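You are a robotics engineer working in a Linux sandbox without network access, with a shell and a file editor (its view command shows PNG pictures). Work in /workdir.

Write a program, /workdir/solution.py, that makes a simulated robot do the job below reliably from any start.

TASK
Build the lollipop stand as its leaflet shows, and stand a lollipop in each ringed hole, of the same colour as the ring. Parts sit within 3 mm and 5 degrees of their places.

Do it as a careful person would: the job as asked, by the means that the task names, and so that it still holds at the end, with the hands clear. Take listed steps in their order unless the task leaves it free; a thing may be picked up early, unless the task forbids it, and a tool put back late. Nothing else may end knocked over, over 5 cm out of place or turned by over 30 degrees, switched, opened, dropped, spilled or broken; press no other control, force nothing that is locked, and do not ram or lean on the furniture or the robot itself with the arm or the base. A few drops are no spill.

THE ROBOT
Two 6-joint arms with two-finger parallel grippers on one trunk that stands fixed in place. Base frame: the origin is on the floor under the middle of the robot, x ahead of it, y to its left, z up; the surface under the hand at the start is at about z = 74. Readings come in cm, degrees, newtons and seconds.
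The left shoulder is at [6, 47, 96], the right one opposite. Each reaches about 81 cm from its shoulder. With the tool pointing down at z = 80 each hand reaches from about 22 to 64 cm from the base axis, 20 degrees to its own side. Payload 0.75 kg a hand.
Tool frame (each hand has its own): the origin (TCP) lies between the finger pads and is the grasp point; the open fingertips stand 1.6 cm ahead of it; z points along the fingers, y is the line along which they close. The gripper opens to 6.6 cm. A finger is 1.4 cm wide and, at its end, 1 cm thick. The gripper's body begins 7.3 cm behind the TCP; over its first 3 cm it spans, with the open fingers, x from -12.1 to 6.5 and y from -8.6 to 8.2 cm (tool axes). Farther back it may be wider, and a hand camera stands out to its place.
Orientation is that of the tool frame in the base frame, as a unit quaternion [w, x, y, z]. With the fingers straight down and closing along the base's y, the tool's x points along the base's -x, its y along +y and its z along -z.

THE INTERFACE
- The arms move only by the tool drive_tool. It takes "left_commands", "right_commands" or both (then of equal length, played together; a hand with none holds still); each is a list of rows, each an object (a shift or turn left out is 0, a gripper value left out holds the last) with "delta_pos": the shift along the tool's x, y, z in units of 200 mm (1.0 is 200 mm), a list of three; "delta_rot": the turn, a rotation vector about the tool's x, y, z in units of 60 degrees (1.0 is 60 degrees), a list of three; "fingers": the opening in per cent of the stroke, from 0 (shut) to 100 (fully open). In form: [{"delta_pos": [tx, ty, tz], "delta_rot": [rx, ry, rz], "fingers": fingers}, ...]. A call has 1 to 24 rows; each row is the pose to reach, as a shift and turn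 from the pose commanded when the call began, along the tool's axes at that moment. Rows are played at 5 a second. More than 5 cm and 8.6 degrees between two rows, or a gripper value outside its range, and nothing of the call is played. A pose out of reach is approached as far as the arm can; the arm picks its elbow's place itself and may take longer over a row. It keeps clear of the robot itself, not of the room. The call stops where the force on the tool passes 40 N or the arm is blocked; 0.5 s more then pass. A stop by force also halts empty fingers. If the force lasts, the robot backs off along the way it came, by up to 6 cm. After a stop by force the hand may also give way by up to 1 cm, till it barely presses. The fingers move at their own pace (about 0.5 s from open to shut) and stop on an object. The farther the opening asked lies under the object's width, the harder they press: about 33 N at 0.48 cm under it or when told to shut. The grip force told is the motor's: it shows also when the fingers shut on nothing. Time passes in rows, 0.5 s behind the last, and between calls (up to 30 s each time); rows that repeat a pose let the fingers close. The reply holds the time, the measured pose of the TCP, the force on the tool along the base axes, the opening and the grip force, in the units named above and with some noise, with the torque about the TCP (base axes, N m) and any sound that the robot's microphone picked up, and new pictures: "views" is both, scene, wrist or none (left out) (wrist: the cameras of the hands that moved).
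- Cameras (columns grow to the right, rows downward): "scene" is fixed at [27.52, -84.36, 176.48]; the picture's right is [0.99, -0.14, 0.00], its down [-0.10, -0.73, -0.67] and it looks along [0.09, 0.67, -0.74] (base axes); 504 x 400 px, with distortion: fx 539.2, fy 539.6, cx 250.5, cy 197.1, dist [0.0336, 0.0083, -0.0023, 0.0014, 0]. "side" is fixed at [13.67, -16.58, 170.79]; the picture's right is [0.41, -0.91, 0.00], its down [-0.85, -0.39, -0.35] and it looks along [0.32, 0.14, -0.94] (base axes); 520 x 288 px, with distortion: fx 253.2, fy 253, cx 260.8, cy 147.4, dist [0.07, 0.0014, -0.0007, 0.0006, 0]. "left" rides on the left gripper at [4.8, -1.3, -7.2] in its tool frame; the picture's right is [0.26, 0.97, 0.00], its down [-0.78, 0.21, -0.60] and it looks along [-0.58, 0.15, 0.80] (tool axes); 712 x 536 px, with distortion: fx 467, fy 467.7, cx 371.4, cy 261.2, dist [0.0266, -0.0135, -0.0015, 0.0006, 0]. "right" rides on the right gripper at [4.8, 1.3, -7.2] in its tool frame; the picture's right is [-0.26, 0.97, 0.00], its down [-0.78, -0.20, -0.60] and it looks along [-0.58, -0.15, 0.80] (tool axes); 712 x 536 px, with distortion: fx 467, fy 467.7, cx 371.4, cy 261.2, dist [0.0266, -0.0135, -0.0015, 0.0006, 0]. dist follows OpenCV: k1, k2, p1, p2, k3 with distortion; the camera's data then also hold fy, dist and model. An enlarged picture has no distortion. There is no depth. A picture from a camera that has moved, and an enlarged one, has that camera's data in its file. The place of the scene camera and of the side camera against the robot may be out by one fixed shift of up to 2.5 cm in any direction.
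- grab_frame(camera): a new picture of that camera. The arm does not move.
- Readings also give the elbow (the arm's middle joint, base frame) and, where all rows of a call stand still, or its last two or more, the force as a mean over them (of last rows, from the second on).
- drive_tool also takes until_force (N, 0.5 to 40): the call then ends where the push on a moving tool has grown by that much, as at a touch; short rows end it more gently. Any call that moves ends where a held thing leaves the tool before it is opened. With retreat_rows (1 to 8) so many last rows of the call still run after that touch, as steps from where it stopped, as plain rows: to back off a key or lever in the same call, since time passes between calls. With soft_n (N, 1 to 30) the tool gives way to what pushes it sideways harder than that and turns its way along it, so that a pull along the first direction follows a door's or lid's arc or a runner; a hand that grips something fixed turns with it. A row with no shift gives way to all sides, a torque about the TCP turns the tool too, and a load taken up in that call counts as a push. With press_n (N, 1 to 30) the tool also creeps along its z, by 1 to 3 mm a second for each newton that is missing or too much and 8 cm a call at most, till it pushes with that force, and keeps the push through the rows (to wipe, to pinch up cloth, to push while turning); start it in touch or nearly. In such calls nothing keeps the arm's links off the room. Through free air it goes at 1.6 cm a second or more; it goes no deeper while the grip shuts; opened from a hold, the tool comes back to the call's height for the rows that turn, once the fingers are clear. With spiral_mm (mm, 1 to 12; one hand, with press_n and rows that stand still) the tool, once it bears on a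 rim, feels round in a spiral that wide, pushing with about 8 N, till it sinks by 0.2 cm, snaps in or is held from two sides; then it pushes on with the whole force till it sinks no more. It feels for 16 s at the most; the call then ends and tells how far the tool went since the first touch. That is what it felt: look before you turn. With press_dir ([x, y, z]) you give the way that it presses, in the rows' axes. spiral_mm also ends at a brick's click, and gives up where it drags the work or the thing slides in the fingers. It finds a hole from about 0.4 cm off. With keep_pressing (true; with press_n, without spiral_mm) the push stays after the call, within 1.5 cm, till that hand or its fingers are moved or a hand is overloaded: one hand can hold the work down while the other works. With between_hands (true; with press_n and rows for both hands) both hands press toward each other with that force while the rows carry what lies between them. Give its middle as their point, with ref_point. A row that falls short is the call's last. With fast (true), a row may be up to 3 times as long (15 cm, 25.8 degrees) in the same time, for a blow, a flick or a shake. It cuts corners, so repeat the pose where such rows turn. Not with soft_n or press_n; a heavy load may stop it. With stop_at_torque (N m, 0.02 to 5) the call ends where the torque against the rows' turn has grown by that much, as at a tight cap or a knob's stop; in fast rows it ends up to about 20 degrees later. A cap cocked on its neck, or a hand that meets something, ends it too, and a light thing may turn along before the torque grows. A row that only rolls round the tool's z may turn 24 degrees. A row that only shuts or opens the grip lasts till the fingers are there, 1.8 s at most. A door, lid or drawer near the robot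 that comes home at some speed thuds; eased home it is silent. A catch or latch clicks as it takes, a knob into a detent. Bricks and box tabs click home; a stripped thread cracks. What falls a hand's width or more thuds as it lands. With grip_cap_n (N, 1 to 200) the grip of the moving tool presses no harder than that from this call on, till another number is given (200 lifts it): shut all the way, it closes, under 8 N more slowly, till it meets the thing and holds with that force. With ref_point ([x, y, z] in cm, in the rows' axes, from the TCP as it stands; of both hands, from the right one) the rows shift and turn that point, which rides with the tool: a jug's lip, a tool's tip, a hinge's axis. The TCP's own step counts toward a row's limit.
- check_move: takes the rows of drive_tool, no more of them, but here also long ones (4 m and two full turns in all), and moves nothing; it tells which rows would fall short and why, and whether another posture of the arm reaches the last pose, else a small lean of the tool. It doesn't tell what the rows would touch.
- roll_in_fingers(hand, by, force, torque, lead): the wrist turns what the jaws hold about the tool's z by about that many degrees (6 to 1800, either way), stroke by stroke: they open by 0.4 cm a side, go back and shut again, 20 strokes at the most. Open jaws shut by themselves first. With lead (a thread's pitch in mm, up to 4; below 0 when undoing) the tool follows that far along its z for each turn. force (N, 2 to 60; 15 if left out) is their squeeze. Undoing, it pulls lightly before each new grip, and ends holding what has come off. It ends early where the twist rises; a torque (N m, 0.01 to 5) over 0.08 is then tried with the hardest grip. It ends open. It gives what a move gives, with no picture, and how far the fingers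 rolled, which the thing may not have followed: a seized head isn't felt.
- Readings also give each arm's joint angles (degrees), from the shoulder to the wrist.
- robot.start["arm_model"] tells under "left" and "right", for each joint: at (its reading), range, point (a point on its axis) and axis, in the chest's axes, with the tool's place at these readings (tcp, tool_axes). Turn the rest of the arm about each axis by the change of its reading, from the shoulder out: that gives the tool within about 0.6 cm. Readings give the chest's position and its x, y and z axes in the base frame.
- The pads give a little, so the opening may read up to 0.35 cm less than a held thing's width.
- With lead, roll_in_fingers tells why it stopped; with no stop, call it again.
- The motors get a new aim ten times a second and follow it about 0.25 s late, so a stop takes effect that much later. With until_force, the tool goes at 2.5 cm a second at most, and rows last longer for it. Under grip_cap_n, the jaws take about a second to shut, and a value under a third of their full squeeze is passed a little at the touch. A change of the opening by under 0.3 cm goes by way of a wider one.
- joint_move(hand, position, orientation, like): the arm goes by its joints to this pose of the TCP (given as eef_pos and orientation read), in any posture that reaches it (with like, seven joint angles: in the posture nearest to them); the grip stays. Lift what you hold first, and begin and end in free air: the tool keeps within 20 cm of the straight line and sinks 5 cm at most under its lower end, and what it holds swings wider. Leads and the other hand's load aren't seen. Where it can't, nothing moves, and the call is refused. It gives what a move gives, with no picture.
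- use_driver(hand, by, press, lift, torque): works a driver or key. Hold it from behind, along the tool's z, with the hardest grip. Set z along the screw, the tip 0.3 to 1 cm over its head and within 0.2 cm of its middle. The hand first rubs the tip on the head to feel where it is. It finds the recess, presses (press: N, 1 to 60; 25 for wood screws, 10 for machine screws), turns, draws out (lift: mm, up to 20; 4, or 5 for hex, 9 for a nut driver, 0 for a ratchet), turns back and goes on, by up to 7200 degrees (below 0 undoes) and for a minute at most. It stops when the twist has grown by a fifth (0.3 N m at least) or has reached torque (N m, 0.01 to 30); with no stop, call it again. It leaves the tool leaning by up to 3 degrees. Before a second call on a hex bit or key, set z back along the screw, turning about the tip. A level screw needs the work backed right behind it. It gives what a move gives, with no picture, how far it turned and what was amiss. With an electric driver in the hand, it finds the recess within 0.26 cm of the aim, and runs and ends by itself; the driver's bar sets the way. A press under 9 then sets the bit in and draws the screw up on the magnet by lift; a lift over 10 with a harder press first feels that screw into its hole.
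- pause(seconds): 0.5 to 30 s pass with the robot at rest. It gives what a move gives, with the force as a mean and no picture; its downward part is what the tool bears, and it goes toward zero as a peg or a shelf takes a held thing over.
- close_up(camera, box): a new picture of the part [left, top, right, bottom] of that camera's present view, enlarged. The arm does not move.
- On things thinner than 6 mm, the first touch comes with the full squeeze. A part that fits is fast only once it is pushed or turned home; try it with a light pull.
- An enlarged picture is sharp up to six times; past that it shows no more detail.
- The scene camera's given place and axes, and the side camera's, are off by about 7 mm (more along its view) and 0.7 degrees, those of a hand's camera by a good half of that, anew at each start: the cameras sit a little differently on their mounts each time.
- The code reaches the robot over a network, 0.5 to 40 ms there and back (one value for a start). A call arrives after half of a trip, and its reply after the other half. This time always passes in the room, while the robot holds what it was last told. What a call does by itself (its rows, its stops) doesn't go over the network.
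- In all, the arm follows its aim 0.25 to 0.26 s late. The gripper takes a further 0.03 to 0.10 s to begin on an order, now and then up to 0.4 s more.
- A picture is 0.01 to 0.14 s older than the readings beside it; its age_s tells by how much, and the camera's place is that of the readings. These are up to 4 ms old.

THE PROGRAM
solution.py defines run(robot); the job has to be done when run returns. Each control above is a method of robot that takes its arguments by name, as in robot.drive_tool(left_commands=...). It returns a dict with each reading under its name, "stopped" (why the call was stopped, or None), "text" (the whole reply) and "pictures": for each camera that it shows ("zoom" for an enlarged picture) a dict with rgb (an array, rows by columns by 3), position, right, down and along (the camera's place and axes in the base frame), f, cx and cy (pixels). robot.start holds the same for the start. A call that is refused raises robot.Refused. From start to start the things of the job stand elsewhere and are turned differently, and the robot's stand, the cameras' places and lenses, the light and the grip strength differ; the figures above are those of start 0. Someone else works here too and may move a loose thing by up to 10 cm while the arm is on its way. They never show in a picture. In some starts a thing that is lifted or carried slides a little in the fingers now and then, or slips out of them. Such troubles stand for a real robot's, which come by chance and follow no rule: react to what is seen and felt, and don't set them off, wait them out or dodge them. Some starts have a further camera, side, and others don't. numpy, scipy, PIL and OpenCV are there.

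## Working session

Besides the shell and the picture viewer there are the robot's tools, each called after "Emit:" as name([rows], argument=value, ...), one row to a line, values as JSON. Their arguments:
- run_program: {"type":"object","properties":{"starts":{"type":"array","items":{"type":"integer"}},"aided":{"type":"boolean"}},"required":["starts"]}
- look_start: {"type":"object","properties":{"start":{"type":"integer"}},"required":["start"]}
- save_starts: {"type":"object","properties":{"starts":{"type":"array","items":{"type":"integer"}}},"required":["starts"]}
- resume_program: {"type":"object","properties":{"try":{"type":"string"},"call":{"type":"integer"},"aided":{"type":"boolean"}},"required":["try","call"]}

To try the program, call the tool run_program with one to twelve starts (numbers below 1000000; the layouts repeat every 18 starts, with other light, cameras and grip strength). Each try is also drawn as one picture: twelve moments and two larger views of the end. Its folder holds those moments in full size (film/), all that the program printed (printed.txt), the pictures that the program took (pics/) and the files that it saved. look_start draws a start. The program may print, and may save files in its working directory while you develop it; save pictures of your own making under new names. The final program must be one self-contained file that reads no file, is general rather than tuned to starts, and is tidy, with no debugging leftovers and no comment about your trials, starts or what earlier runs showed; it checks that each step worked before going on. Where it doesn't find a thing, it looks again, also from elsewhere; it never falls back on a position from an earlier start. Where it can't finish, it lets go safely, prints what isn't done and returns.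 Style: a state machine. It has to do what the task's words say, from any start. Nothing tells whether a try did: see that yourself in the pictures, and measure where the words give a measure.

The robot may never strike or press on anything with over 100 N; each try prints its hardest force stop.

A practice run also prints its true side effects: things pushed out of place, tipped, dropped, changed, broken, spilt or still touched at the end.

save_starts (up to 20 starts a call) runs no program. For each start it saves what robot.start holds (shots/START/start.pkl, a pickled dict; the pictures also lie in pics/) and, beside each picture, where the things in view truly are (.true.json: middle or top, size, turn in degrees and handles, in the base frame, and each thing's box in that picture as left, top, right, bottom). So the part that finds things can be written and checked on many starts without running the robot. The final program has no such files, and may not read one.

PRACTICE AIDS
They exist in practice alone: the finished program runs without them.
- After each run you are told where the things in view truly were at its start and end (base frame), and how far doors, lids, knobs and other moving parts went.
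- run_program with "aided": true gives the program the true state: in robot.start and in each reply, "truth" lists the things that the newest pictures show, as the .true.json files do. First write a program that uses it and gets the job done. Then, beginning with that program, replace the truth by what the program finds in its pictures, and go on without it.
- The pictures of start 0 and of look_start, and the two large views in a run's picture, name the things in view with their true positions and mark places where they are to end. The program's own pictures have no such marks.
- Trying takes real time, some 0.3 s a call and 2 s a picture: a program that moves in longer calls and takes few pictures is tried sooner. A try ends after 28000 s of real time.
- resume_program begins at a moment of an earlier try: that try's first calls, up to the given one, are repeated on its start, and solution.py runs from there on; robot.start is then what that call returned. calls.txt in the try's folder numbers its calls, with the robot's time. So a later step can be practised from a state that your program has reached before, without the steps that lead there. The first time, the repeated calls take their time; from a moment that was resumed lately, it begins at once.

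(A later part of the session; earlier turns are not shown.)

```bash
cd /workdir; cat src/h_plan.py
```

```text
# ---------------------------------------------------------------- planning

WORLD = np.eye(4)
ROBOT_BODY = block(WORLD, (-30, 18), (-60, 60), (0, 83.5))
DETOUR, NUDGE = 5.0, 4.0  # the costs of laying a part down on the way, and of pushing it aside
MOST_NUDGES = 3  # for a lollipop, before the stand is built
MEETING = (42, 0, TABLE + 34)  # where one hand may pass a part to the other


def table_top(height):
    return block(WORLD, (10, 120), (-100, 100), (0, TABLE + height))


@dataclass(eq=False)
class Seat:
    """A place on a board, the points where the part goes in, the parts that may go there, and the one that is there."""
    name: str
    board: Board
    place: np.ndarray
    mouths: list
    takers: list
    part: Part = None

    def entries(self):
        return apply(self.board.pose, self.mouths)

    def offsets(self, at, home):
        """How far a part is from its home, at each point where it goes in."""
        return apply(at @ inv(home), self.entries()) - self.entries()


@dataclass
class Take:
    """The ways in which an arm can take a part by a hold: the part's poses in the tool, and their costs."""
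    arm: Arm
    part: Part
    hold: Hold
    helds: np.ndarray
    costs: np.ndarray

    def only(self, rows):
        return Take(self.arm, self.part, self.hold, self.helds[rows], self.costs[rows])


@dataclass(order=True)
class Move:
    """An arm takes a part, held at a pose in its tool, to a goal: in a seat, on the table, or in the air, from
    where the other arm's onward move goes on.

    Instead it may nudge or straighten the part, by a sweep of the fingers that is given in the tool frame.
    """
    cost: float
    arm: Arm = field(default=None, compare=False)
    part: Part = field(default=None, compare=False)
    hold: Hold = field(default=None, compare=False)
    held: np.ndarray = field(default=None, compare=False)
    goal: np.ndarray = field(default=None, compare=False)
    seat: Seat = field(default=None, compare=False)
    action: str = field(default='grasp', compare=False)
    sweep: np.ndarray = field(default=None, compare=False)
    onward: 'Move' = field(default=None, compare=False)


NO_MOVE = Move(np.inf)


def is_above_table(tools, gap):
    spheres = hand_spheres(gap)
    return np.min(apply(tools, spheres[:, :3])[..., 2] - spheres[:, 3], -1) > TABLE - 0.3


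class Bench:
    """What is known of the things on the table, and the choice of the next move."""

    def __init__(self, arms):
        self.arms = arms
        self.base, self.shelf, self.sign = base, shelf, sign = Base('base'), Shelf('shelf'), Sign('sign')
        self.posts = [Post('post'), Post('post')]
        lollipops = {colour: Lollipop(colour) for colour in (*shelf.rings, *base.rings, 'brown')}
        self.lollipops = list(lollipops.values())
        self.parts = [base, shelf, sign, *self.posts, *self.lollipops]
        pins = [(*xy, 2 * Post.half + Post.pin) for xy in base.holes]
        slot = [(shelf.slot[0], y, 0) for y in (-Sign.half_tab, Sign.half_tab)]
        self.steps = [
            [Seat('post', base, shift(*xy, Post.half), [(*xy, 0)], self.posts) for xy in base.holes],
            [Seat('shelf', base, shift(base.holes[0][0], 0, 2 * Post.half + shelf.size[2]), pins, [shelf])],
            [Seat('sign', shelf, shift(*shelf.slot, Sign.tab - Sign.depth), slot, [sign])],
            *([Seat(lollipops[colour].name, board, shift(*xy, Lollipop.length - Lollipop.depth), [(*xy, 0)],
                    [lollipops[colour]]) for colour, xy in board.rings.items()] for board in (shelf, base))]
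        self.seats = [seat for step in self.steps for seat in step]
        self.table, self.clutter, self.marked = None, [], None
        self.within_reach, self.nudged, self.failures = set(), [], []

    def is_loose(self, part):
        return part is not self.base and all(seat.part is not part for seat in self.seats)

    def is_at_hand(self, part):
        return part.pose is not None and self.is_loose(part)

    def filled(self):
        return sum(seat.part is not None for seat in self.seats)

    def missing(self):
        return [part for part in self.parts if part.pose is None]

    def home(self, seat):
        """Where a seat's part is to be, also while the shelf is not yet up."""
        if self.is_loose(seat.board):
            return self.home(self.steps[1][0]) @ seat.place
        return seat.board.pose @ seat.place

    def move_stand(self, board, seen):
        """Shifts the base and all that is built on it over the table, so that a board comes to where it was seen."""
        turn = rz(heading(seen[:3, 0]) - heading(board.pose[:3, 0]))
        change = pose(turn, (seen[:3, 3] - turn @ board.pose[:3, 3]) * [1, 1, 0])
        for part in self.parts:
            if not self.is_loose(part):
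                part.pose = change @ part.pose
        return change

    def find_parts(self, views, least_score=0.5):
        """Maps the table and finds all that is loose on it, but for a part that is known to be half in its seat."""
        self.table, self.clutter, self.within_reach = TableMap(self.base.pose, views), [], set()
        for part in self.parts:
            if self.is_loose(part) and not self.is_at_a_seat(part):
                part.pose = None

        def is_free(point):
            return clearance(point[None], 0, [*self.things(), self.table.leaflet]) > 0.3
        for part in self.missing():
            if part in self.lollipops:
                part.pose = find_lollipop(part, self.table, is_free, least_score).pose
            elif part in self.posts:
                part.pose = find_post(part, self.table, is_free).pose
            else:
                part.pose = (find_shelf if part is self.shelf else find_sign)(part, self.table).pose
        if self.sign.is_standing():
            self.table.align_holder(self.sign.eased())
        self.clutter, self.marked = self.table.clutter(self.things())
        for lollipop in filter(self.is_at_hand, self.lollipops):
            lollipop.sink(self.things(lollipop))

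    def bare_outline(self, part, at):
        """A part's outline at a pose, without what the other things hide of it."""
        solids = self.things(part)

        def outline(eye):
            edges = part.outline(eye)
            points = apply(at, np.vstack([edge.points for edge in edges]))
            hidden = ~is_in_sight(apply(at, [eye]), points, solids)[0]
            return list(map(Edge.without, edges, np.split(hidden, np.cumsum([len(edge.points) for edge in edges]))))
        return outline

    def sight(self, seat, part, at, views):
        """Fits a part that is thought to be in a seat, at about this pose."""
        mouth, outline = inv(at) @ pose(p=seat.entries().mean(0)), self.bare_outline(part, at)
        leans = pose(rx([0, 3.5, -3.5, 0, 0]) @ ry([0, 0, 0, 3.5, -3.5]))
        fits = (fit_outline(outline, views, at, doubt(2.5, (0.1, 0.1, 0.5), mouth), (22, 14, 9, 6, 4), start=start)
                for start in at @ mouth @ leans @ inv(mouth))
        return max(fits, key=Fit.matched)

    def is_home(self, seat, part, fit, most_rise=0.4):
        """Whether a fit shows the part upright and all the way down in its seat."""
        home = self.home(seat) @ part.turns
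        home = home[np.argmin(norm(rotvec((inv(home) @ fit.pose)[:, :3, :3])))]
        offsets, tilt = seat.offsets(fit.pose, home), angle_between(fit.pose[:3, 2], home[:3, 2])
        dev_print('     home?', seat.name, offsets.ravel(), tilt)
        return part.is_seen(fit) and tilt < 8 and norm(offsets[:, :2]).max() < 0.8 and offsets[:, 2].max() < most_rise

    def check_seats(self, views):
        """Checks the seated parts that bear nothing else, from the top down; one that is amiss counts as loose."""
        for seat in reversed(self.seats):
            part = seat.part
            bearing = self.posts * (not self.is_loose(self.shelf)) + [other.board for other in self.seats if other.part]
            if part and part not in bearing:
                part.pose = self.home(seat)
                fit = self.sight(seat, part, part.pose, views)
                if fit.seen() >= part.telling and not self.is_home(seat, part, fit):
                    part.pose, seat.part = fit.pose if part.is_seen(fit) else None, None

    def lean(self, views):
        """By how many degrees the sign leans backward in its slot."""
        seat = self.steps[2][0]
        fit = self.sight(seat, self.sign, self.home(seat), views)
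        return 90 - angle_between(fit.pose[:3, 2], self.shelf.pose[:3, 0])

    def is_at_a_seat(self, part):
        return part.pose is not None and any(norm(part.pose[:3, 3] - self.home(seat)[:3, 3]) < 2
                                             for seat in self.seats if part in seat.takers)

    def solids(self, *without, filled=()):
        return [ROBOT_BODY, table_top(-0.4), *self.things(*without, filled=filled)]

    def things(self, *without, filled=()):
        """All that is on the table, but for some parts, and as if some more seats were filled."""
        coming = [seat for seat in filled if seat.part is None]
        gone = [*without, *(part for seat in coming for part in seat.takers if self.is_loose(part))]
        solids = [s for part in self.parts if part.pose is not None and part not in gone for s in part.solids()]
        return self.clutter + solids + [s for seat in coming for s in seat.takers[0].solids(self.home(seat))]

    def takes(self, part, at, hold, solids, for_seat=False):
        """How each arm can take a part at a pose by a hold."""
        helds = part.grips(at, hold)
        lean = angle_between(helds[:, 2, :3] @ at[:3, :3].T, -UP)
        costs = hold.cost + (part.grip_cost(helds) if for_seat else (lean / 40) ** 2)
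        near = [solid for solid in solids if solid.distance(at[None, :3, 3])[0] < 12]
        tools, tips, body = at @ inv(helds), hand_spheres(hold.opening)[:12], part.spheres()
        settled = apply(tools @ part.settled(helds, hold), body[:, :3])
        least = min(clearance(apply(at, body[:, :3]), body[:, 3], near), 0) - 0.3
        usable = (np.isfinite(costs) & (clearance(apply(tools, tips[:, :3]), tips[:, 3], near) > 0.1)
                  & (clearance(settled, body[:, 3], near) > least))
        for arm in self.arms:
            take = Take(arm, part, hold, helds[usable], costs[usable])
            take.costs += self.mishaps(take) + arm.access(tools[usable], solids + part.solids(at), hold.opening)
            if np.isfinite(take.costs).any():
                yield take.only(np.isfinite(take.costs))

    def mishaps(self, take):
        """An extra cost for the grips that are like one that has failed."""
        failed = [move.held for move in self.failures if move.part is take.part and move.arm is take.arm]
        return sum(1.5 * (norm(to_twist(inv(held) @ take.helds) / [8, 8, 8, 1, 1, 1]) < 1.5)
                   for held in failed if len(take.helds))

    def taking_cost(self, part, at, holds, solids):
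        return min((take.costs.min() for hold in holds for take in self.takes(part, at, hold, solids)), default=np.inf)

    def setting(self, take, seat, solids):
        """The best of these ways to hold a part, for bringing it into its seat."""
        order = np.argsort(take.costs)
        kinds = np.round(np.column_stack([12 * take.helds[order, :3, 2], take.helds[order, :3, 3]]))
        if isinstance(take.part, Rod):
            take = take.only(order[np.unique(kinds, axis=0, return_index=True)[1]])
        goals = self.home(seat) @ take.part.turns
        costs = take.costs[:, None] + np.zeros(len(goals))
        cost, (i, j) = take.arm.cheapest(shift(z=take.part.drop) @ goals @ inv(take.helds)[:, None], costs,
                                         solids + take.part.solids(goals[0]), take.hold.release)
        return Move(cost, take.arm, take.part, take.hold, take.helds[i], goals[j], seat)

    def laying(self, take, spots, spot_costs):
        """The best of these ways to hold a part, for laying it down on one of the spots."""
        part, helds = take.part, take.part.settled(take.helds, take.hold)
        tools = shift(z=TABLE) @ part.resting @ part.turns @ inv(helds)[:, None]
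        tilts = np.abs(tools[..., 2, 1]) + (tools[..., 2, 2] > -0.3)
        pairs = np.arange(len(tools)), np.argmin(tilts, 1)
        rows = np.flatnonzero((tilts[pairs] < 0.1) & is_above_table(tools[pairs], take.hold.release))
        rows = rows[np.argsort(take.costs[rows])[:60]]
        if not len(rows) or not len(spots):
            return NO_MOVE
        goals = spots[:, None] @ part.turns[pairs[1][rows]]
        cost, (i, j) = take.arm.cheapest(goals @ inv(helds[rows]), spot_costs[:, None] + take.costs[rows],
                                         self.solids(part), take.hold.release)
        return Move(cost + DETOUR, take.arm, part, take.hold, take.helds[rows[j]], goals[i, j])

    def letting_go(self, move):
        """The move that brings a held part, turned as it is, just above a bare place on the table."""
        arm, part = move.arm, move.part
        centres, radii = arm.spheres(arm.read)
        points = self.table.points[6:-6:4, 6:-6:4].reshape(-1, 3)
        points = points[clearance(points[:, None], 0, self.things(part) + [self.marked]) > 5]
        tools = pose(arm.tool[:3, :3], points + (arm.tool[2, 3] - np.min(centres[:, 2] - radii)) * UP)
        cost, (i,) = arm.cheapest(tools, norm(points - arm.tool[:3, 3]) / 40, self.solids(part), move.hold.release)
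        return Move(cost, arm, part, move.hold, move.held, tools[i] @ move.held)

    def spots(self, part):
        """Poses in which a part could lie on bare table, and what the lack of room around each costs."""
        points = self.table.points[6:-6:5, 6:-6:5].reshape(-1, 1, 3)
        spots = (pose(rz(np.arange(0, 360, 20)), points) @ part.resting).reshape(-1, 4, 4)
        spheres = part.spheres()
        centres = apply(spots, spheres[:, :3])
        room = clearance(centres, spheres[:, 3], self.things(part) + [self.marked])
        good = (room > 1.5) & self.table.covers(centres, 2).all(1)
        spots, room = spots[good], room[good]
        away = norm(spots[:, :2, 3] - self.base.pose[:2, 3]) / 40
        tried = sum(norm(spots[:, :3, 3] - move.goal[:3, 3]) < 10 for move in self.failures if not move.seat)
        return spots, np.clip(4 - room, 0, 4) ** 2 / 8 + away ** 2 + 2 * tried

    def onward(self, part, seat, spots, solids):
        """For each spot, the cost of taking a part from there into its seat, by the best grips that will do."""
        rest, hold = shift(z=TABLE) @ part.resting, part.holds[0]
        helds = part.grips(rest, hold)
        costs = np.where(is_above_table(rest @ inv(helds), hold.opening), part.grip_cost(helds), np.inf)
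        order, best = np.argsort(costs)[:np.isfinite(costs).sum()], np.full(len(spots), np.inf)
        while len(order) and not np.isfinite(best).any():
            for arm in self.arms:
                take = Take(arm, part, hold, helds, costs)
                for move in sorted(self.setting(take.only([i]), seat, solids) for i in order[:12])[:3]:
                    if move < NO_MOVE:
                        best = np.minimum(best, move.cost + arm.access(spots @ inv(move.held), solids, hold.opening))
            order = order[12:]
        return best

    def direct(self, part, seat):
        """The best move of a part straight into its seat."""
        solids = self.solids(part)
        return min((self.setting(take, seat, solids) for hold in part.holds if hold.for_seat
                    for take in self.takes(part, part.pose, hold, solids, True)), default=NO_MOVE)

    def staged(self, part, seat, filled=()):
        """The best move that lays a part where it can be taken well for its seat, once some more seats are filled."""
        best = NO_MOVE
        if part.resting is not None:
            spots, costs = self.spots(part)
            costs += self.onward(part, seat, spots, self.solids(part, filled=filled))
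            spots, costs = spots[np.isfinite(costs)], costs[np.isfinite(costs)]
            for hold in part.holds:
                if len(spots) and DETOUR + costs.min() + hold.cost + 1 < best.cost:
                    takes = self.takes(part, part.pose, hold, self.solids(part))
                    best = min([best, *(self.laying(take, spots, costs) for take in takes)])
        return best

    def handing(self, part, seat):
        """The best move that takes up a fallen part and offers it to the other hand, to bring into its seat."""
        solids, firm, best = self.solids(part), part.holds[0], NO_MOVE
        offers = pose(Rotation.random(3000, np.random.default_rng(0)).as_matrix(), MEETING)
        helds = part.grips(self.home(seat), firm)
        onwards = {arm.other: self.setting(Take(arm, part, firm, helds, part.grip_cost(helds)), seat, solids)
                   for arm in self.arms}
        for take in (take for hold in part.holds for take in self.takes(part, part.pose, hold, solids)):
            onward = onwards[take.arm]
            if onward < NO_MOVE:
                giving, taking = hand_spheres(take.hold.release), hand_spheres(firm.opening)
                room = clearance(apply(onward.held @ inv(take.helds), giving[:, :3]), giving[:, 3],
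                                 [Cloud(taking[:, :3], taking[:, 3])])
                take.costs += np.where(room > 0.8, np.maximum(2.5 - room, 0), np.inf)
                costs = onward.cost + onward.arm.access(offers @ inv(onward.held), solids, firm.opening)
                for i in np.argsort(take.costs)[:10]:
                    cost, (j,) = take.arm.cheapest(offers @ inv(take.helds[i]), costs + take.costs[i], solids,
                                                   take.hold.release)
                    best = min(best, Move(cost, take.arm, part, take.hold, take.helds[i], offers[j], onward=onward))
        return best

    def nudge(self, part):
        """The best sweep of the fingertips that pushes a lying part to where it can be taken."""
        solids, body = self.solids(part), part.spheres()
        least = min(clearance(apply(part.pose, body[:, :3]), body[:, 3], solids), 0.3) - 0.2
        moves = []
        for hold, starts, azimuth, sweep, goal in part.nudges():
            if self.table.covers(goal[:3, 3], 1) and clearance(apply(goal, body[:, :3]), body[:, 3], solids) > least:
                turns = (90, -90, 0, 180) if hold is PUSHING else (90, -90)
                turn, lean, bank, height = grid(turns, np.arange(-42, 43, 6), hold.banks, (0.3, 0.9))
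                way, R = sweep * rz(azimuth)[:, 0], tool_axes(azimuth + turn, lean, 180) @ rx(bank)
                lift = height + np.abs(R[:, 2]) @ (0.7, 0.7, 0.5)
                tools = pose(R, starts[:, None] + lift[:, None] * UP - 1.1 * R[:, :, 2])
                costs = np.array([arm.access(tools, solids + part.solids(), hold.opening)
                                  + arm.access(pose(p=way) @ tools, solids, hold.opening) for arm in self.arms])
                costs = (costs + height + sweep / 4 + (np.hypot(lean, bank) / 40) ** 2) / 2
                costs += 3 * max(3.4 - clearance(goal[None, :3, 3], 0, self.things(part)), 0)
                i, j, k = np.unravel_index(np.argmin(costs), costs.shape)
                moves.append(Move(costs.min(), self.arms[i], part, hold, inv(tools[j, k]) @ part.pose, goal,
                                  action='nudge', sweep=way @ R[k]))
        moves = [move for move in sorted(moves)[:16] if move < NO_MOVE]
        for move in moves:
            move.cost += NUDGE + min(self.taking_cost(part, move.goal, part.holds[:4], solids), 15)
        return min(moves, default=NO_MOVE)

    def straightening(self, lean):
        """The best sweep of one finger that pushes the top of the leaning sign a little past upright."""
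        sign, hold, home = self.sign, self.sign.straddle, self.home(self.steps[2][0])
        sign.pose, sweep = home @ sign.pivot @ pose(ry(lean)) @ inv(sign.pivot), -2.0 * np.sign(lean)
        start = home @ shift(x=np.sign(sweep) * ((hold.opening - hold.width) / 2 + 0.18) - sweep)
        moves = []
        for take in self.takes(sign, start, hold, self.solids(sign), True):
            held = take.helds[np.argmin(take.costs)]
            moves.append(Move(take.costs.min(), take.arm, sign, hold, held @ inv(start) @ sign.pose, home,
                              action='straighten', sweep=np.array([0, sweep * held[1, 0], 0])))
        return min(moves, default=NO_MOVE)

    def best(self, part, seat):
        move = self.direct(part, seat)
        return move if move.cost < DETOUR else min(move, self.staged(part, seat))

    def clearing(self, stand):
        """A move that lays out a lollipop which would be hard to take once the stand is up, if there is one."""
        stuck = []
        for seat in self.seats:
            part = seat.takers[0]
            if part in self.lollipops and self.is_at_hand(part) and part not in self.within_reach:
                solids = self.solids(part, filled=stand)
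                if not self.is_behind(part) and self.taking_cost(part, part.pose, part.holds[:1], solids) < 1.5:
                    self.within_reach.add(part)
                    continue
                move = self.staged(part, seat, stand)
                if move < NO_MOVE:
                    return move
                if self.nudged.count(part) < MOST_NUDGES:
                    stuck.append(part)
        return min(map(self.nudge, stuck), default=NO_MOVE)

    def pinched(self, move):
        """The other lollipops whose sticks the fingers might catch as they shut on something thin."""
        fingers = hand_spheres(move.hold.width)
        centres = apply(move.part.pose @ inv(move.held), fingers[:, :3])
        return [part for part in filter(self.is_at_hand, self.lollipops) if part is not move.part
                and move.hold.width < 1 and clearance(centres, fingers[:, 3], part.solids()) < 0.6]

    def sparing(self, move, stand):
        """The move itself, or first one that lays aside a lollipop which it might pinch."""
        pinched = self.pinched(move)
        asides = (self.staged(part, seat, stand) for seat in self.seats for part in seat.takers if part in pinched)
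        return next((aside for aside in asides if aside < NO_MOVE and not self.pinched(aside)), move)

    def next_move(self):
        """The next move in the leaflet's order."""
        empty = [seat for seat in self.seats if seat.part is None]
        stand = [seat for seat in empty if seat.takers[0] not in self.lollipops]
        step = next(step for step in self.steps if empty[0] in step)
        due = {seat: list(filter(self.is_at_hand, seat.takers)) for seat in step if seat in empty}

        def moves():
            if stand:
                yield self.clearing(stand)
            for seat, parts in due.items():
                yield min((self.best(part, seat) for part in parts), default=NO_MOVE)
            for seat, parts in due.items():
                yield from (self.handing(part, seat) for part in parts if not isinstance(part, Rod))
                yield from map(self.nudge, parts)
        return next((self.sparing(move, stand) for move in moves() if move < NO_MOVE), NO_MOVE)

    def is_behind(self, part):
        x, y, _ = apply(inv(self.base.pose), part.pose[:3, 3])
        return x > 0 and abs(y) < Base.size[1] / 2 + 5
```

```bash
cd /workdir; cat src/k_job.py
```

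```text
# ---------------------------------------------------------------- the job

MOST_EFFORT, MOST_LOOKS, MOST_TRIES, MOST_LEAN = 60, 3, 4, 2.6
SLIDING = (0, 0, 1), (0.3, 0.3, 0)  # how far the stand may have turned and slid on the table
SURVEY = ((-13, 5), (-13, 18), (-12, 32), (1, 34), (12, 34), (22, 30), (11, 18), (12, 5))


def spread_out(postures, costs, count, taken):
    """Picks postures that are at ease and differ as much as they can, in a short order."""
    scale = np.array([25, 15, 20, 50, 25, 90])
    chosen = []
    for _ in range(count):
        distance = np.min([norm((postures - q) / scale) for q in [taken, *chosen]], 0)
        chosen.append(postures[np.argmax(distance - costs)])
    ordered = [taken]
    while chosen:
        ordered.append(chosen.pop(np.argmin([np.abs(q - ordered[-1]).max() for q in chosen])))
    return ordered[1:]


class Job:
    """The state machine: each state is a method that returns the next one, or raises a Setback.

    at first     find_base -> calibrate_arms -> find_parts (-> survey -> find_parts) -> choose
    into a seat  choose -> approach -> grasp -> carry -> line_up -> insert -> release -> check -> choose
    on the way   carry -> lay_down -> release -> choose;  carry -> hand_over -> carry;  approach -> nudge -> survey
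    at the end   choose -> inspect (-> approach -> straighten -> choose)
    set back     recover -> regain -> carry, while the part is still held;  else recover -> survey
    """

    def __init__(self, robot):
        self.arms = [Arm(robot, 'right'), Arm(robot, 'left')]
        self.arms[1].other, self.arms[0].other = self.arms
        self.bench = Bench(self.arms)
        self.base = self.bench.base
        self.chance = np.random.default_rng(0)
        self.is_calibrated = False
        self.views, self.looks, self.leans = [], 0, []
        self.move, self.aim, self.before, self.postures, self.tries = None, None, None, [], 0

    def work(self, state):
        """Runs the states. It gives up after too many moves and setbacks without a further seat filled."""
        effort, most_filled = 0, 0
        while state and effort < MOST_EFFORT:
            try:
                state = state()
            except (Setback, ValueError) as setback:
                print(f'Setback: {setback}.')
                state = self.recover
            effort += (state == self.choose) + 3 * (state == self.recover)
            if state == self.choose and self.bench.filled() > most_filled:
                effort, most_filled = 0, self.bench.filled()
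        self.finish()

    # -- getting about and looking

    def obstacles(self, arm):
        """What the arm must keep clear of. Until the table is mapped, it counts as covered with tall things."""
        solids = [arm.other.solid()]
        if self.base.pose is None:
            return solids + [ROBOT_BODY, table_top(16), block(WORLD, (50, 120), (-100, 100), (0, TABLE + 30))]
        if self.bench.table is None:
            solids += [block(self.base.pose, (14, 60), (-100, 100), (-3, 26)), table_top(14.5)]
        return solids + self.bench.solids()

    def park(self, arm):
        goal = arm.chain.joints(pose(tool_axes(0, 30, 0), (38, arm.side * 50, TABLE + 32)))
        goal[3:] = 0, 60, np.clip(arm.read[5], -120, 120)
        if np.abs(goal - arm.read)[:3].max() > 8:
            arm.travel(goal, self.obstacles(arm))

    def sight_postures(self, arm, target, distances, leans, rolls=(0, 180), steepest=50):
        poses = np.concatenate([arm.viewpoints(target, d, leans, rolls) for d in distances])
        slant = angle_between((poses @ arm.camera)[:, :3, 3] - target, UP)
        q, strain, room = arm.rate(poses, self.obstacles(arm) + [table_top(14.5)])
        good = (room > 2) & (slant < steepest)
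        return q[good], strain[good], slant[good]

    def look_at(self, arm, target, slant=0, points=None):
        """A view of a target from about this far off the vertical, showing as many of the points as it can."""
        q, strain, slants = self.sight_postures(arm, target, (34, 40, 46), np.arange(-15, 76, 10))
        if not len(q):
            return None
        costs = strain + np.abs(slants - slant) / 25 + np.abs(q - arm.read).max(1) / 120
        if points is not None:
            costs += 5 * (1 - arm.share_shown(arm.chain.tool(q), points, self.bench.things()))
        arm.travel(q[np.argmin(costs)], self.obstacles(arm), FULL_GAP, look=True)
        return arm.view()

    def look_around(self, arm):
        """Looks at each part of the table on the arm's side; each further round goes to other viewpoints."""
        for x, y in SURVEY:
            target = apply(self.base.pose, (x, arm.side * y, -Base.size[2]))
            around = target + [(0, 0, 0), (5, 0, 0), (-5, 0, 0), (0, 5, 0), (0, -5, 0)]
            if np.min(sum(view.shows(around, 45) for view in self.views)) < 3 + 2 * self.looks:
                aside = self.chance.uniform(-4, 4, 3) * [1, 1, 0] * bool(self.looks)
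                self.views += filter(None, [self.look_at(arm, target + aside, 15 * self.looks)])

    def look_at_stand(self, arm):
        """Two views of the stand, which bring its place up to date. If the base's rings are covered, its rim tells."""
        bench, base = self.bench, self.base
        boards = [board for board in (base, bench.shelf) if not bench.is_loose(board)]
        points = np.vstack([board.landmarks() for board in boards])
        targets = apply(base.pose, [(-2, -3, 7), (-2, 3, 7)])
        views = [view for target, slant in zip(targets, (45, 25)) if (view := self.look_at(arm, target, slant, points))]
        known, covariance = base.pose, doubt(0.01, 0.01) + doubt(*SLIDING)

        def fit_near(guess):
            bench.move_stand(base, guess)
            return fit_outline(bench.bare_outline(base, base.pose), views, base.pose, covariance, (20, 12, 8, 4, 3))

        finds = (fit.pose for view in views if (fit := find_board(base, view, known[2, 3])))
        fit = next(filter(base.is_seen, map(fit_near, itertools.chain([known], finds))), None) or fit_near(known)
        if fit.matched('rim') <= 20 or fit.share('rim') <= 0.4:
            raise Setback('the base is not where it was')
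        bench.move_stand(base, fit.pose)
        return views

    def close_views(self):
        """Views of the part to be taken, from near its grip and with the tool turned as for the grip."""
        arm, part = self.move.arm, self.move.part
        shifts = np.stack(grid((0, -3, 3, 6), (0, -2.5, 2.5, -5, 5), (-APPROACH, -8, -11)), -1)
        poses = part.pose @ inv(self.move.held) @ pose(p=shifts)
        q, strain, room = arm.rate(poses, self.obstacles(arm), FULL_GAP)
        strays, sizes = pose(p=np.stack(grid((-0.8, 0.8), (-0.8, 0.8), [0]), -1)), np.zeros(len(poses))
        for i in np.flatnonzero(room > 1):
            eye = (inv(part.pose) @ poses[i] @ arm.camera)[:3, 3]
            points = np.vstack([edge.points for edge in part.outline(eye)])
            shown = arm.pictures(poses[i] @ strays, apply(part.pose, points))
            flat = np.float32(points @ turn_onto(UP, unit(eye)))[shown.any(0), :2]
            sizes[i] = shown.mean() * math.sqrt(cv2.contourArea(cv2.convexHull(flat))) if len(flat) else 0
        if not sizes.any():
            arm.travel(arm.joints(poses[0]), self.obstacles(arm), self.move.hold.opening, look=True)
            yield arm.view()
            return
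        merits = np.where(sizes > 0, sizes / sizes.max() - 0.02 * norm(shifts) - 0.1 * np.minimum(strain, 5), -np.inf)
        for _ in range(MOST_LOOKS):
            best = np.argmax(merits)
            arm.travel(q[best], self.obstacles(arm), FULL_GAP, look=True)
            yield arm.view()
            merits -= 0.5 * (norm(shifts - shifts[best]) < 4)

    # -- states: getting to know the table

    def find_base(self):
        def views():
            yield from (arm.view() for arm in self.arms)
            for x, y in ((45, 0), (45, -20), (45, 20), (32, 0), (58, 0)):
                arm = self.arms[y > 0]
                self.park(arm.other)
                yield self.look_at(arm, np.array([x, y, TABLE]), self.chance.uniform(0, 30))
        for view in filter(None, views()):
            fit = find_board(self.base, view, TABLE + Base.size[2])
            if fit:
                self.base.pose = levelled(fit.pose)
                return self.calibrate_arms
        raise Setback('the base is not to be seen')

    def calibrate_arms(self):
        """Each camera views the base from many postures, which tells how far its arm's readings are out."""
        self.views, sightings = [], []
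        for arm in self.arms:
            self.park(arm.other)
            middle = apply(self.base.pose, (-1.5, 0, 0))
            q, strain, _ = self.sight_postures(arm, middle, (24, 30), np.arange(-10, 71, 10), range(-135, 181, 45), 40)
            for goal in spread_out(q, 0.7 * strain, 8, arm.read) if len(q) else ():
                arm.travel(goal, self.obstacles(arm), look=True)
                view = arm.view()
                self.views.append(view)
                fit = find_board(self.base, view, self.base.pose[2, 3])
                if fit:
                    sightings.append((view, Fit(view.local(fit.pose), fit.information, fit.counts)))
            if sum(view.arm == arm.name for view, _ in sightings) < 4:
                raise Setback(f'the {arm.name} camera has too few views of the base')
            self.base.pose, misfits = calibrate(self.arms, sightings, self.base.pose)
            dev_print(arm.name, misfits, arm.errors, self.base.pose[:3, 3], heading(self.base.pose[:3, 0]))
            if np.median(misfits) > 3:
                raise Setback(f'the views of the {arm.name} camera disagree')
            for view in self.views:
                viewer = self.arms[view.arm == 'left']
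                view.at = viewer.chain.tool(view.joints) @ viewer.camera
            self.look_around(arm)
        self.is_calibrated = True
        return self.find_parts

    def survey(self):
        for arm in self.arms:
            self.park(arm.other)
            if not self.views:
                self.views = self.look_at_stand(arm)
                self.bench.check_seats(self.views)
            self.look_around(arm)
        return self.find_parts

    def find_parts(self):
        """Looks again while a part is missing; a doubtful find only counts in the last round."""
        self.looks += 1
        self.bench.find_parts(self.views, 0.5 if self.looks < MOST_LOOKS else 0.2)
        if self.bench.missing() and self.looks < MOST_LOOKS:
            return self.survey
        self.views, self.looks = [], 0
        return self.choose

    # -- states: moving one part

    def choose(self):
        self.move, self.postures, self.tries = None, [], 0
        if self.bench.filled() == len(self.bench.seats):
            return self.inspect
        move = self.bench.next_move()
        if not move < NO_MOVE:
            raise Setback('no part that is next in turn can be reached')
        self.move = move
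        return self.approach

    def approach(self):
        """Takes a close look at the part and brings the open fingers before it."""
        move = self.move
        arm, part, hinge = move.arm, move.part, pose(p=move.part.pose[:3, 3])
        self.park(arm.other)
        covariance = doubt((0.7, 0.7, 8), (0.4, 0.4, 0.1), inv(part.pose) @ hinge)
        fits = (part.refit([view], part.pose, covariance, hinge) for view in self.close_views())
        fit = next(filter(part.is_located, fits), None)
        if fit:
            part.pose, tool = fit.pose, fit.pose @ inv(move.held)
            if not np.isfinite(arm.access(tool[None], self.bench.solids(), move.hold.opening, -0.15)[0]):
                return self.choose
            arm.travel(arm.joints(tool @ shift(z=-APPROACH)), self.obstacles(arm), move.hold.opening, look=True)
            self.before = arm.view()
            last = fit_outline(part.outline, [self.before], part.pose, doubt(1, 0.15), (12, 8, 5, 4))
            if last.matched() > 0.4 * fit.share() * last.seen() - 6:
                return getattr(self, move.action)
        if self.bench.is_loose(part):
            part.pose = None
        raise Setback(f'the {part.name} is not where it was')

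    def close_in(self):
        arm, tool = self.move.arm, self.move.part.pose @ inv(self.move.held)
        for _ in range(3):
            if not arm.arrive(tool, -2.5 * tool[:3, 2]) or norm(arm.tool[:3, 3] - tool[:3, 3]) < 0.2:
                break
        dev_print('     miss', arm.tool[:3, 3] - tool[:3, 3], 'F', DEV['last'][arm.name + '_wrist_force'])
        return tool

    def nudge(self):
        """Pushes a part away from what it lies against, and then looks where it has got to."""
        arm, part, sweep, dip = self.move.arm, self.move.part, self.move.sweep, self.move.hold.dip
        tool = self.close_in()
        if dip:
            arm.glide(shift(z=-dip) @ tool)
            dev_print('     dip', arm.tool[:3, 3] - tool[:3, 3], 'F', DEV['last'][arm.name + '_wrist_force'])
        arm.glide(shift(z=max(arm.tool[2, 3] - tool[2, 3], 0) - dip) @ tool @ pose(p=sweep))
        dev_print('     swept', inv(tool)[:3] @ arm.tool[:, 3], 'F', DEV['last'][arm.name + '_wrist_force'])
        arm.slide(shift(z=LIFT) @ arm.tool)
        self.bench.nudged.append(part)
        return self.survey

    def straighten(self):
        """Pushes the sign from its lean until its tab lies along one side of the slot, where friction holds it."""
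        move = self.move
        arm, tool = move.arm, move.part.pose @ inv(move.held)
        arm.slide(tool)
        for share in (0.2, 1):
            arm.arrive(tool @ pose(p=share * move.sweep), -0.7 * tool[:3, :3] @ move.sweep)
            dev_print('     miss', (inv(tool @ pose(p=share * move.sweep)) @ arm.tool)[:3, 3], move.sweep)
        move.part.pose = move.goal
        arm.slide(tool)
        arm.slide(tool @ shift(z=-APPROACH))
        return self.choose

    def grasp(self):
        move = self.move
        arm, part = move.arm, move.part
        part.pose = start = part.eased()
        tool = self.close_in()
        if move.hold.dip:
            arm.glide(tool @ shift(z=move.hold.dip))
        arm.set_gap(0)
        dev_print('     gap', arm.gap)
        if not move.hold.is_filled(arm.gap):
            raise Setback(f'the fingers missed the {part.name}')
        part.pose = None
        self.carry_as(part.settled(move.held, move.hold))
        arm.slide(shift(z=LIFT) @ arm.tool, look=bool(move.seat))
        self.check_grip()
        if move.seat:
            view, is_from_holder = arm.view(), isinstance(part, (Post, Sign)) and abs(start[2, 2]) > 0.9
            if is_from_holder and has_holder_risen(self.before, view, start[:3, 3]):
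                arm.load = NO_LOAD
                arm.slide(tool)
                raise Setback(f'the {part.name} is jammed in its holder')
            self.measure_held(view, (2, 4, 2), (0.3, 0.1, 0.3))
        return self.carry

    def check_grip(self):
        if not self.move.hold.is_filled(self.move.arm.gap):
            raise Setback(f'the {self.move.part.name} has slipped out of the fingers')

    def carry_as(self, held):
        spheres = self.move.part.spheres()
        self.move.held = self.aim = held
        self.move.arm.load = np.column_stack([apply(held, spheres[:, :3]), spheres[:, 3]])

    def fit_held(self, views, turn, slide):
        """Finds the held part in the tool frame; it may have turned and slid between the fingers by about so much."""
        arm, part, held = self.move.arm, self.move.part, self.move.held
        views = [view.in_frame(arm.tool) for view in views]
        self.check_grip()
        fit = part.refit(views, held, doubt(turn, slide, inv(held) @ shift(z=PAD)), pose(rx(-90), PAD * UP))
        if fit.matched() < 0.25 * fit.seen() - 3:
            raise Setback(f'the {part.name} is not in the hand as it was')
        return fit

    def measure_held(self, view, turn, slide):
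        fit = self.fit_held([view], turn, slide)
        self.carry_as(fit.pose)
        return fit

    def over_goal(self, height):
        """The tool's pose with the held part this high over its goal; the hand must have room there."""
        move = self.move
        tool = shift(z=height) @ move.goal @ inv(self.aim)
        room = clearance(*move.arm.spheres(move.arm.joints(tool), load=NO_LOAD), self.bench.solids())
        if room < -0.5 and move.part.resting is not None:
            raise Setback(f'the {move.part.name} has turned in the fingers')
        return tool

    def carry(self):
        move = self.move
        arm, tool = move.arm, self.over_goal(2.5 + move.part.depth * bool(move.seat))
        if move.seat and isinstance(move.part, Lollipop):
            tool = shift(z=-1) @ tool @ shift(z=-2)
        arm.travel(arm.joints(tool), self.obstacles(arm))
        self.check_grip()
        return self.line_up if move.seat else self.hand_over if move.onward else self.lay_down

    def hand_over(self):
        """The other hand takes the part from the one that holds it up."""
        offer, onward = self.move, self.move.onward
        giver, taker = offer.arm, onward.arm
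        self.measure_held(giver.view(), (2, 8, 2), (0.5, 0.1, 0.5))
        tool = giver.tool @ offer.held @ inv(onward.held)
        taker.travel(taker.joints(tool @ shift(z=-APPROACH)), self.obstacles(taker), onward.hold.opening)
        taker.arrive(tool, -2.5 * tool[:3, 2], learn=0)
        taker.set_gap(0)
        if not onward.hold.is_filled(taker.gap):
            taker.set_gap(onward.hold.opening)
            taker.slide(tool @ shift(z=-APPROACH))
            raise Setback(f'the {taker.name} hand missed the {offer.part.name}')
        self.move, giver.load = onward, NO_LOAD
        self.carry_as(onward.held)
        giver.set_gap(offer.hold.release)
        giver.slide(giver.tool @ shift(z=-APPROACH))
        self.park(giver)
        self.measure_held(taker.view(), (2, 8, 2), (0.6, 0.1, 0.6))
        return self.carry

    def lay_down(self):
        move = self.move
        move.arm.arrive(self.over_goal(0.1), 2 * UP)
        self.check_grip()
        self.bench.within_reach.add(move.part)
        return self.release

    def line_up(self):
        """Measures where the part and its seat are, and holds it over the seat."""
        move = self.move
        self.tries += 1
        if self.tries > MOST_TRIES:
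            raise Setback(f'the {move.part.name} does not go into its seat')
        if isinstance(move.part, Lollipop):
            self.sight_tip()
        else:
            move.arm.arrive(self.over_goal(move.part.depth + 1.0), 1.5 * UP, look=True)
            self.measure_held(move.arm.view(), (1, 4, 1), (0.3, 0.05, 0.3))
            self.postures = self.postures or self.lookouts()
            self.aim = self.fit_held(self.watch(2), 2, 0.3).pose
        for _ in range(5):
            move.arm.arrive(self.over_goal(move.part.depth + 0.6), 1.5 * UP)
            dev_note(self, 'hover')
            if norm(self.offsets()[:, :2]).max() < 0.12:
                break
        return self.insert

    def sight_tip(self):
        """Measures a lollipop and its hole by the hand's own camera, with the tip showing against the ring."""
        move = self.move
        arm, part = move.arm, move.part

        def from_hole(tool):
            eye, mouth = (tool @ arm.camera)[:3, 3], move.seat.entries()[0]
            ray = apply(tool @ move.held, -part.length * UP) - eye
            return eye + ray * (mouth[2] - eye[2]) / ray[2] - mouth

        for _ in range(4):
            tool = self.over_goal(part.depth + 1.5)
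            beside = 0.9 * unit(tool[:3, 1] * [1, 1, 0]) * np.sign(arm.camera[1, 3])
            arm.arrive(pose(p=beside - from_hole(tool)) @ tool, 1.5 * UP, look=True)
            view = arm.view()
            fit = self.measure_held(view, (2, 4, 2), (0.3, 0.05, 0.3))
            self.anchor(view, True)
            dev_print('     tip at', from_hole(arm.tool), 'beside', beside, 'pitch %.1f' % pitch(-move.held[:3, 2]), move.held[:3, 3])
            is_tip_seen = part.is_located(fit) and fit.matched('tip') >= 3 and fit.share('tip') > 0.6
            if is_tip_seen and norm(from_hole(arm.tool) - beside) < 0.3:
                return
        raise Setback(f'the tip of the {part.name} is not to be seen')

    def lookouts(self):
        """Two postures from which the free hand's camera sees the seat and the held part from different sides."""
        move = self.move
        arm, watcher, board = move.arm, move.arm.other, move.seat.board
        mouths = move.seat.entries()
        target = mouths.mean(0) + UP
        poses = np.concatenate([watcher.viewpoints(target, d, np.arange(-30, 91, 10), range(-135, 181, 45))
                                for d in (21, 27, 34)])
        eyes = (poses @ watcher.camera)[:, :3, 3]
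        slant = angle_between(eyes - target, UP)
        poses, eyes, slant = (values[(slant > 25) & (slant < 72)] for values in (poses, eyes, slant))
        tool = move.goal @ inv(move.held)
        sweep = [arm.solid(arm.joints(T)) for T in (tool, tool @ shift(z=-APPROACH))]
        q, strain, room = watcher.rate(poses, self.obstacles(watcher) + sweep)
        good = room > 3
        q, poses, eyes, costs = q[good], poses[good], eyes[good], strain[good] + ((slant[good] - 52) / 25) ** 2
        if not len(q):
            raise Setback(f'the {watcher.name} camera has no view of the seat')
        blockers = [Cloud(*arm.spheres(arm.read, load=NO_LOAD)), *self.bench.things(board)]
        outline = apply(arm.tool, arm.load[:, :3])
        outline = outline[norm(outline - arm.tool[:3, 3]) > 2.5]
        held = move.part.solids(arm.tool @ move.held)
        sights = (mouths + 0.5 * UP, blockers, 3), (board.landmarks(), blockers + held, 5), (outline, blockers, 3)
        for points, solids, weight in sights:
            costs += weight * (1 - watcher.share_shown(poses, points, solids))
        costs += (norm(eyes - target) / 30) ** 2
        apart = angle_between((eyes - target)[:, None], eyes - target)
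        pairs = costs[:, None] + costs + (np.maximum(45 - apart, 0) / 15) ** 2 + cdist(q, q, 'chebyshev') / 200
        return list(q[list(np.unravel_index(np.argmin(pairs), pairs.shape))])

    def watch(self, count):
        """Takes views from so many of the lookouts, the nearest first, and yields each at once."""
        watcher = self.move.arm.other
        for i, q in enumerate(sorted(self.postures, key=lambda q: np.abs(q - watcher.read).max())[:count]):
            if np.abs(q - watcher.read).max() > 4:
                watcher.travel(q, self.obstacles(watcher), FULL_GAP, look=True)
            yield self.anchor(watcher.view(), i == 0)

    def anchor(self, view, may_have_slid):
        """Sets a view right by the seat's board, after bringing the stand's place up to date if it may have slid."""
        board = self.move.seat.board
        covariance = doubt(0.15, 0.08) + may_have_slid * doubt(*SLIDING)
        outline = self.bench.bare_outline(board, board.pose)
        fit = fit_outline(outline, [view], board.pose, covariance, (24, 14, 8, 4, 3), 1.2)
        if fit.matched(*board.rings) < 18:
            raise Setback(f'the {board.name} is not where it was')
        if may_have_slid:
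            self.move.goal = self.bench.move_stand(board, fit.pose) @ self.move.goal
        view.at = board.pose @ inv(fit.pose) @ view.at
        return view

    def offsets(self):
        return self.move.seat.offsets(self.move.arm.tool @ self.aim, self.move.goal)

    def insert(self):
        """Lowers the part into its seat, with a light push and a wiggle where it catches."""
        move = self.move
        arm, part, tool, mouth = move.arm, move.part, self.over_goal(0), move.seat.entries().mean(0)
        arm.arrive(shift(z=part.depth - 0.4) @ tool, 1.5 * UP, learn=0)
        dev_note(self, 'entry')
        arm.bear(shift(z=part.depth / 3 + part.drop) @ tool, np.zeros((2, 3)), mouth)
        dev_note(self, 'half')
        for down, sideways in part.pushes:
            wiggle = rz(np.arange(0, 720 * bool(sideways), 60))[:, :, 0] * sideways
            arm.bear(shift(z=part.drop) @ tool, np.vstack([wiggle, np.zeros((2, 3))]) - down * UP, mouth)
            dev_note(self, f'push {down}')
            if self.offsets()[:, 2].max() < 0.1 + 2 * part.drop or norm(arm.force) > 20:
                break
        arm.bear(arm.tool, np.zeros((2, 3)), mouth)
        if self.offsets()[:, 2].max() < 0.8 and self.is_seen_in():
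            return self.release
        arm.slide(shift(z=part.depth + 1.5 - self.offsets()[:, 2].min()) @ arm.tool)
        return self.line_up

    def is_seen_in(self):
        """Whether the free hand's camera, if it watches, shows the held part down in its seat."""
        move, views = self.move, list(self.watch(1))
        fit = self.bench.sight(move.seat, move.part, move.arm.tool @ self.aim, views)
        return not views or self.bench.is_home(move.seat, move.part, fit, 0.8)

    def release(self):
        move = self.move
        arm = move.arm
        move.part.pose, arm.load = move.goal, NO_LOAD
        arm.set_gap(move.hold.release)
        tool = arm.tool
        arm.glide(tool @ shift(z=-2))
        arm.slide(tool @ shift(z=-APPROACH), look=bool(move.seat))
        return self.check if move.seat else self.choose

    def check(self):
        move = self.move
        move.seat.part, views = move.part, [move.arm.view()]
        views += self.watch(1)
        with contextlib.suppress(Setback):
            self.anchor(views[0], False)
        fit = self.bench.sight(move.seat, move.part, move.part.pose, views)
        if not self.bench.is_home(move.seat, move.part, fit):
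            raise Setback(f'the {move.part.name} is not in its seat')
        return self.choose

    # -- states: putting things right, and ending

    def recover(self):
        """Gets the hands clear after a setback. A part that is still held is carried on; else all is found anew."""
        move = self.move
        if not self.is_calibrated:
            return self.find_base
        if move and len(move.arm.load) and move.hold.is_filled(move.arm.gap):
            self.back_off(move.arm, shift(z=3) @ move.arm.tool)
            return self.regain
        if move:
            self.move, move.arm.load = None, NO_LOAD
            self.bench.failures.append(move)
            move.arm.set_gap(move.hold.opening)
            self.back_off(move.arm, move.arm.tool @ shift(z=-3))
        self.views = []
        return self.survey

    def back_off(self, arm, tool):
        if np.isfinite(arm.strain(arm.chain.joints(tool))) and tool[2, 3] < TABLE + 30:
            arm.slide(tool)

    def regain(self):
        """Finds the stand and the held part anew. After too many tries the part is laid down, to be taken afresh."""
        move, bench = self.move, self.bench
        self.tries += 1
        if self.tries <= MOST_TRIES:
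            self.look_at_stand(move.arm.other)
            self.measure_held(move.arm.view(), (2, 8, 2), (0.6, 0.05, 0.6))
        self.park(move.arm.other)
        take, onward = Take(move.arm, move.part, move.hold, move.held[None], np.zeros(1)), NO_MOVE
        is_usable = self.tries <= MOST_TRIES and np.isfinite(move.part.grip_cost(take.helds)[0])
        if move.seat and (is_usable or move.part.resting is None):
            onward, self.tries = bench.setting(take, move.seat, bench.solids()), self.tries % MOST_TRIES
        if not onward < NO_MOVE and move.part.resting is not None:
            bench.failures.append(move)
            onward = bench.laying(take, *bench.spots(move.part))
        if not onward < NO_MOVE:
            onward = bench.letting_go(move)
        if not onward < NO_MOVE:
            raise Setback(f'there is no place for the {move.part.name}')
        self.move, self.aim, self.postures = onward, onward.held, []
        return self.carry

    def inspect(self):
        self.views = []
        for arm in self.arms:
            self.park(arm.other)
            self.views += self.look_at_stand(arm)
        self.bench.check_seats(self.views)
        if self.bench.filled() < len(self.bench.seats):
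            return self.survey
        self.leans.append(self.bench.lean(self.views))
        dev_print('     lean', self.leans)
        if abs(self.leans[-1]) < min(MOST_LEAN, 1.9 + 0.15 * len(self.leans)) or len(self.leans) > 2 * MOST_TRIES:
            return None
        move = self.bench.straightening(self.leans[-1] + 0.3 * np.sum(np.sign(self.leans)))
        self.move = move if move < NO_MOVE else None
        return self.move and self.approach

    def finish(self):
        """Lets go of what is still held, takes the hands clear and tells what is not done."""
        for arm in self.arms:
            with contextlib.suppress(Setback):
                if len(arm.load):
                    move = self.bench.letting_go(self.move)
                    if move < NO_MOVE:
                        arm.travel(arm.joints(move.goal @ inv(move.held)), self.obstacles(arm))
                    arm.load = NO_LOAD
                if self.move and self.move.arm is arm:
                    arm.set_gap(min(arm.gap + 1.1, FULL_GAP))
                    self.back_off(arm, arm.tool @ shift(z=-APPROACH))
                self.park(arm)
        empty = [seat.name for seat in self.bench.seats if seat.part is None]
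        print('Not in place: ' + ', '.join(empty) + '.' if empty else 'The stand is built and filled.')
        if self.leans and abs(self.leans[-1]) >= MOST_LEAN:
            print(f'The sign still leans by {abs(self.leans[-1]):.0f} degrees.')


def run(robot):
    job = Job(robot)
    job.work(job.find_base)
```

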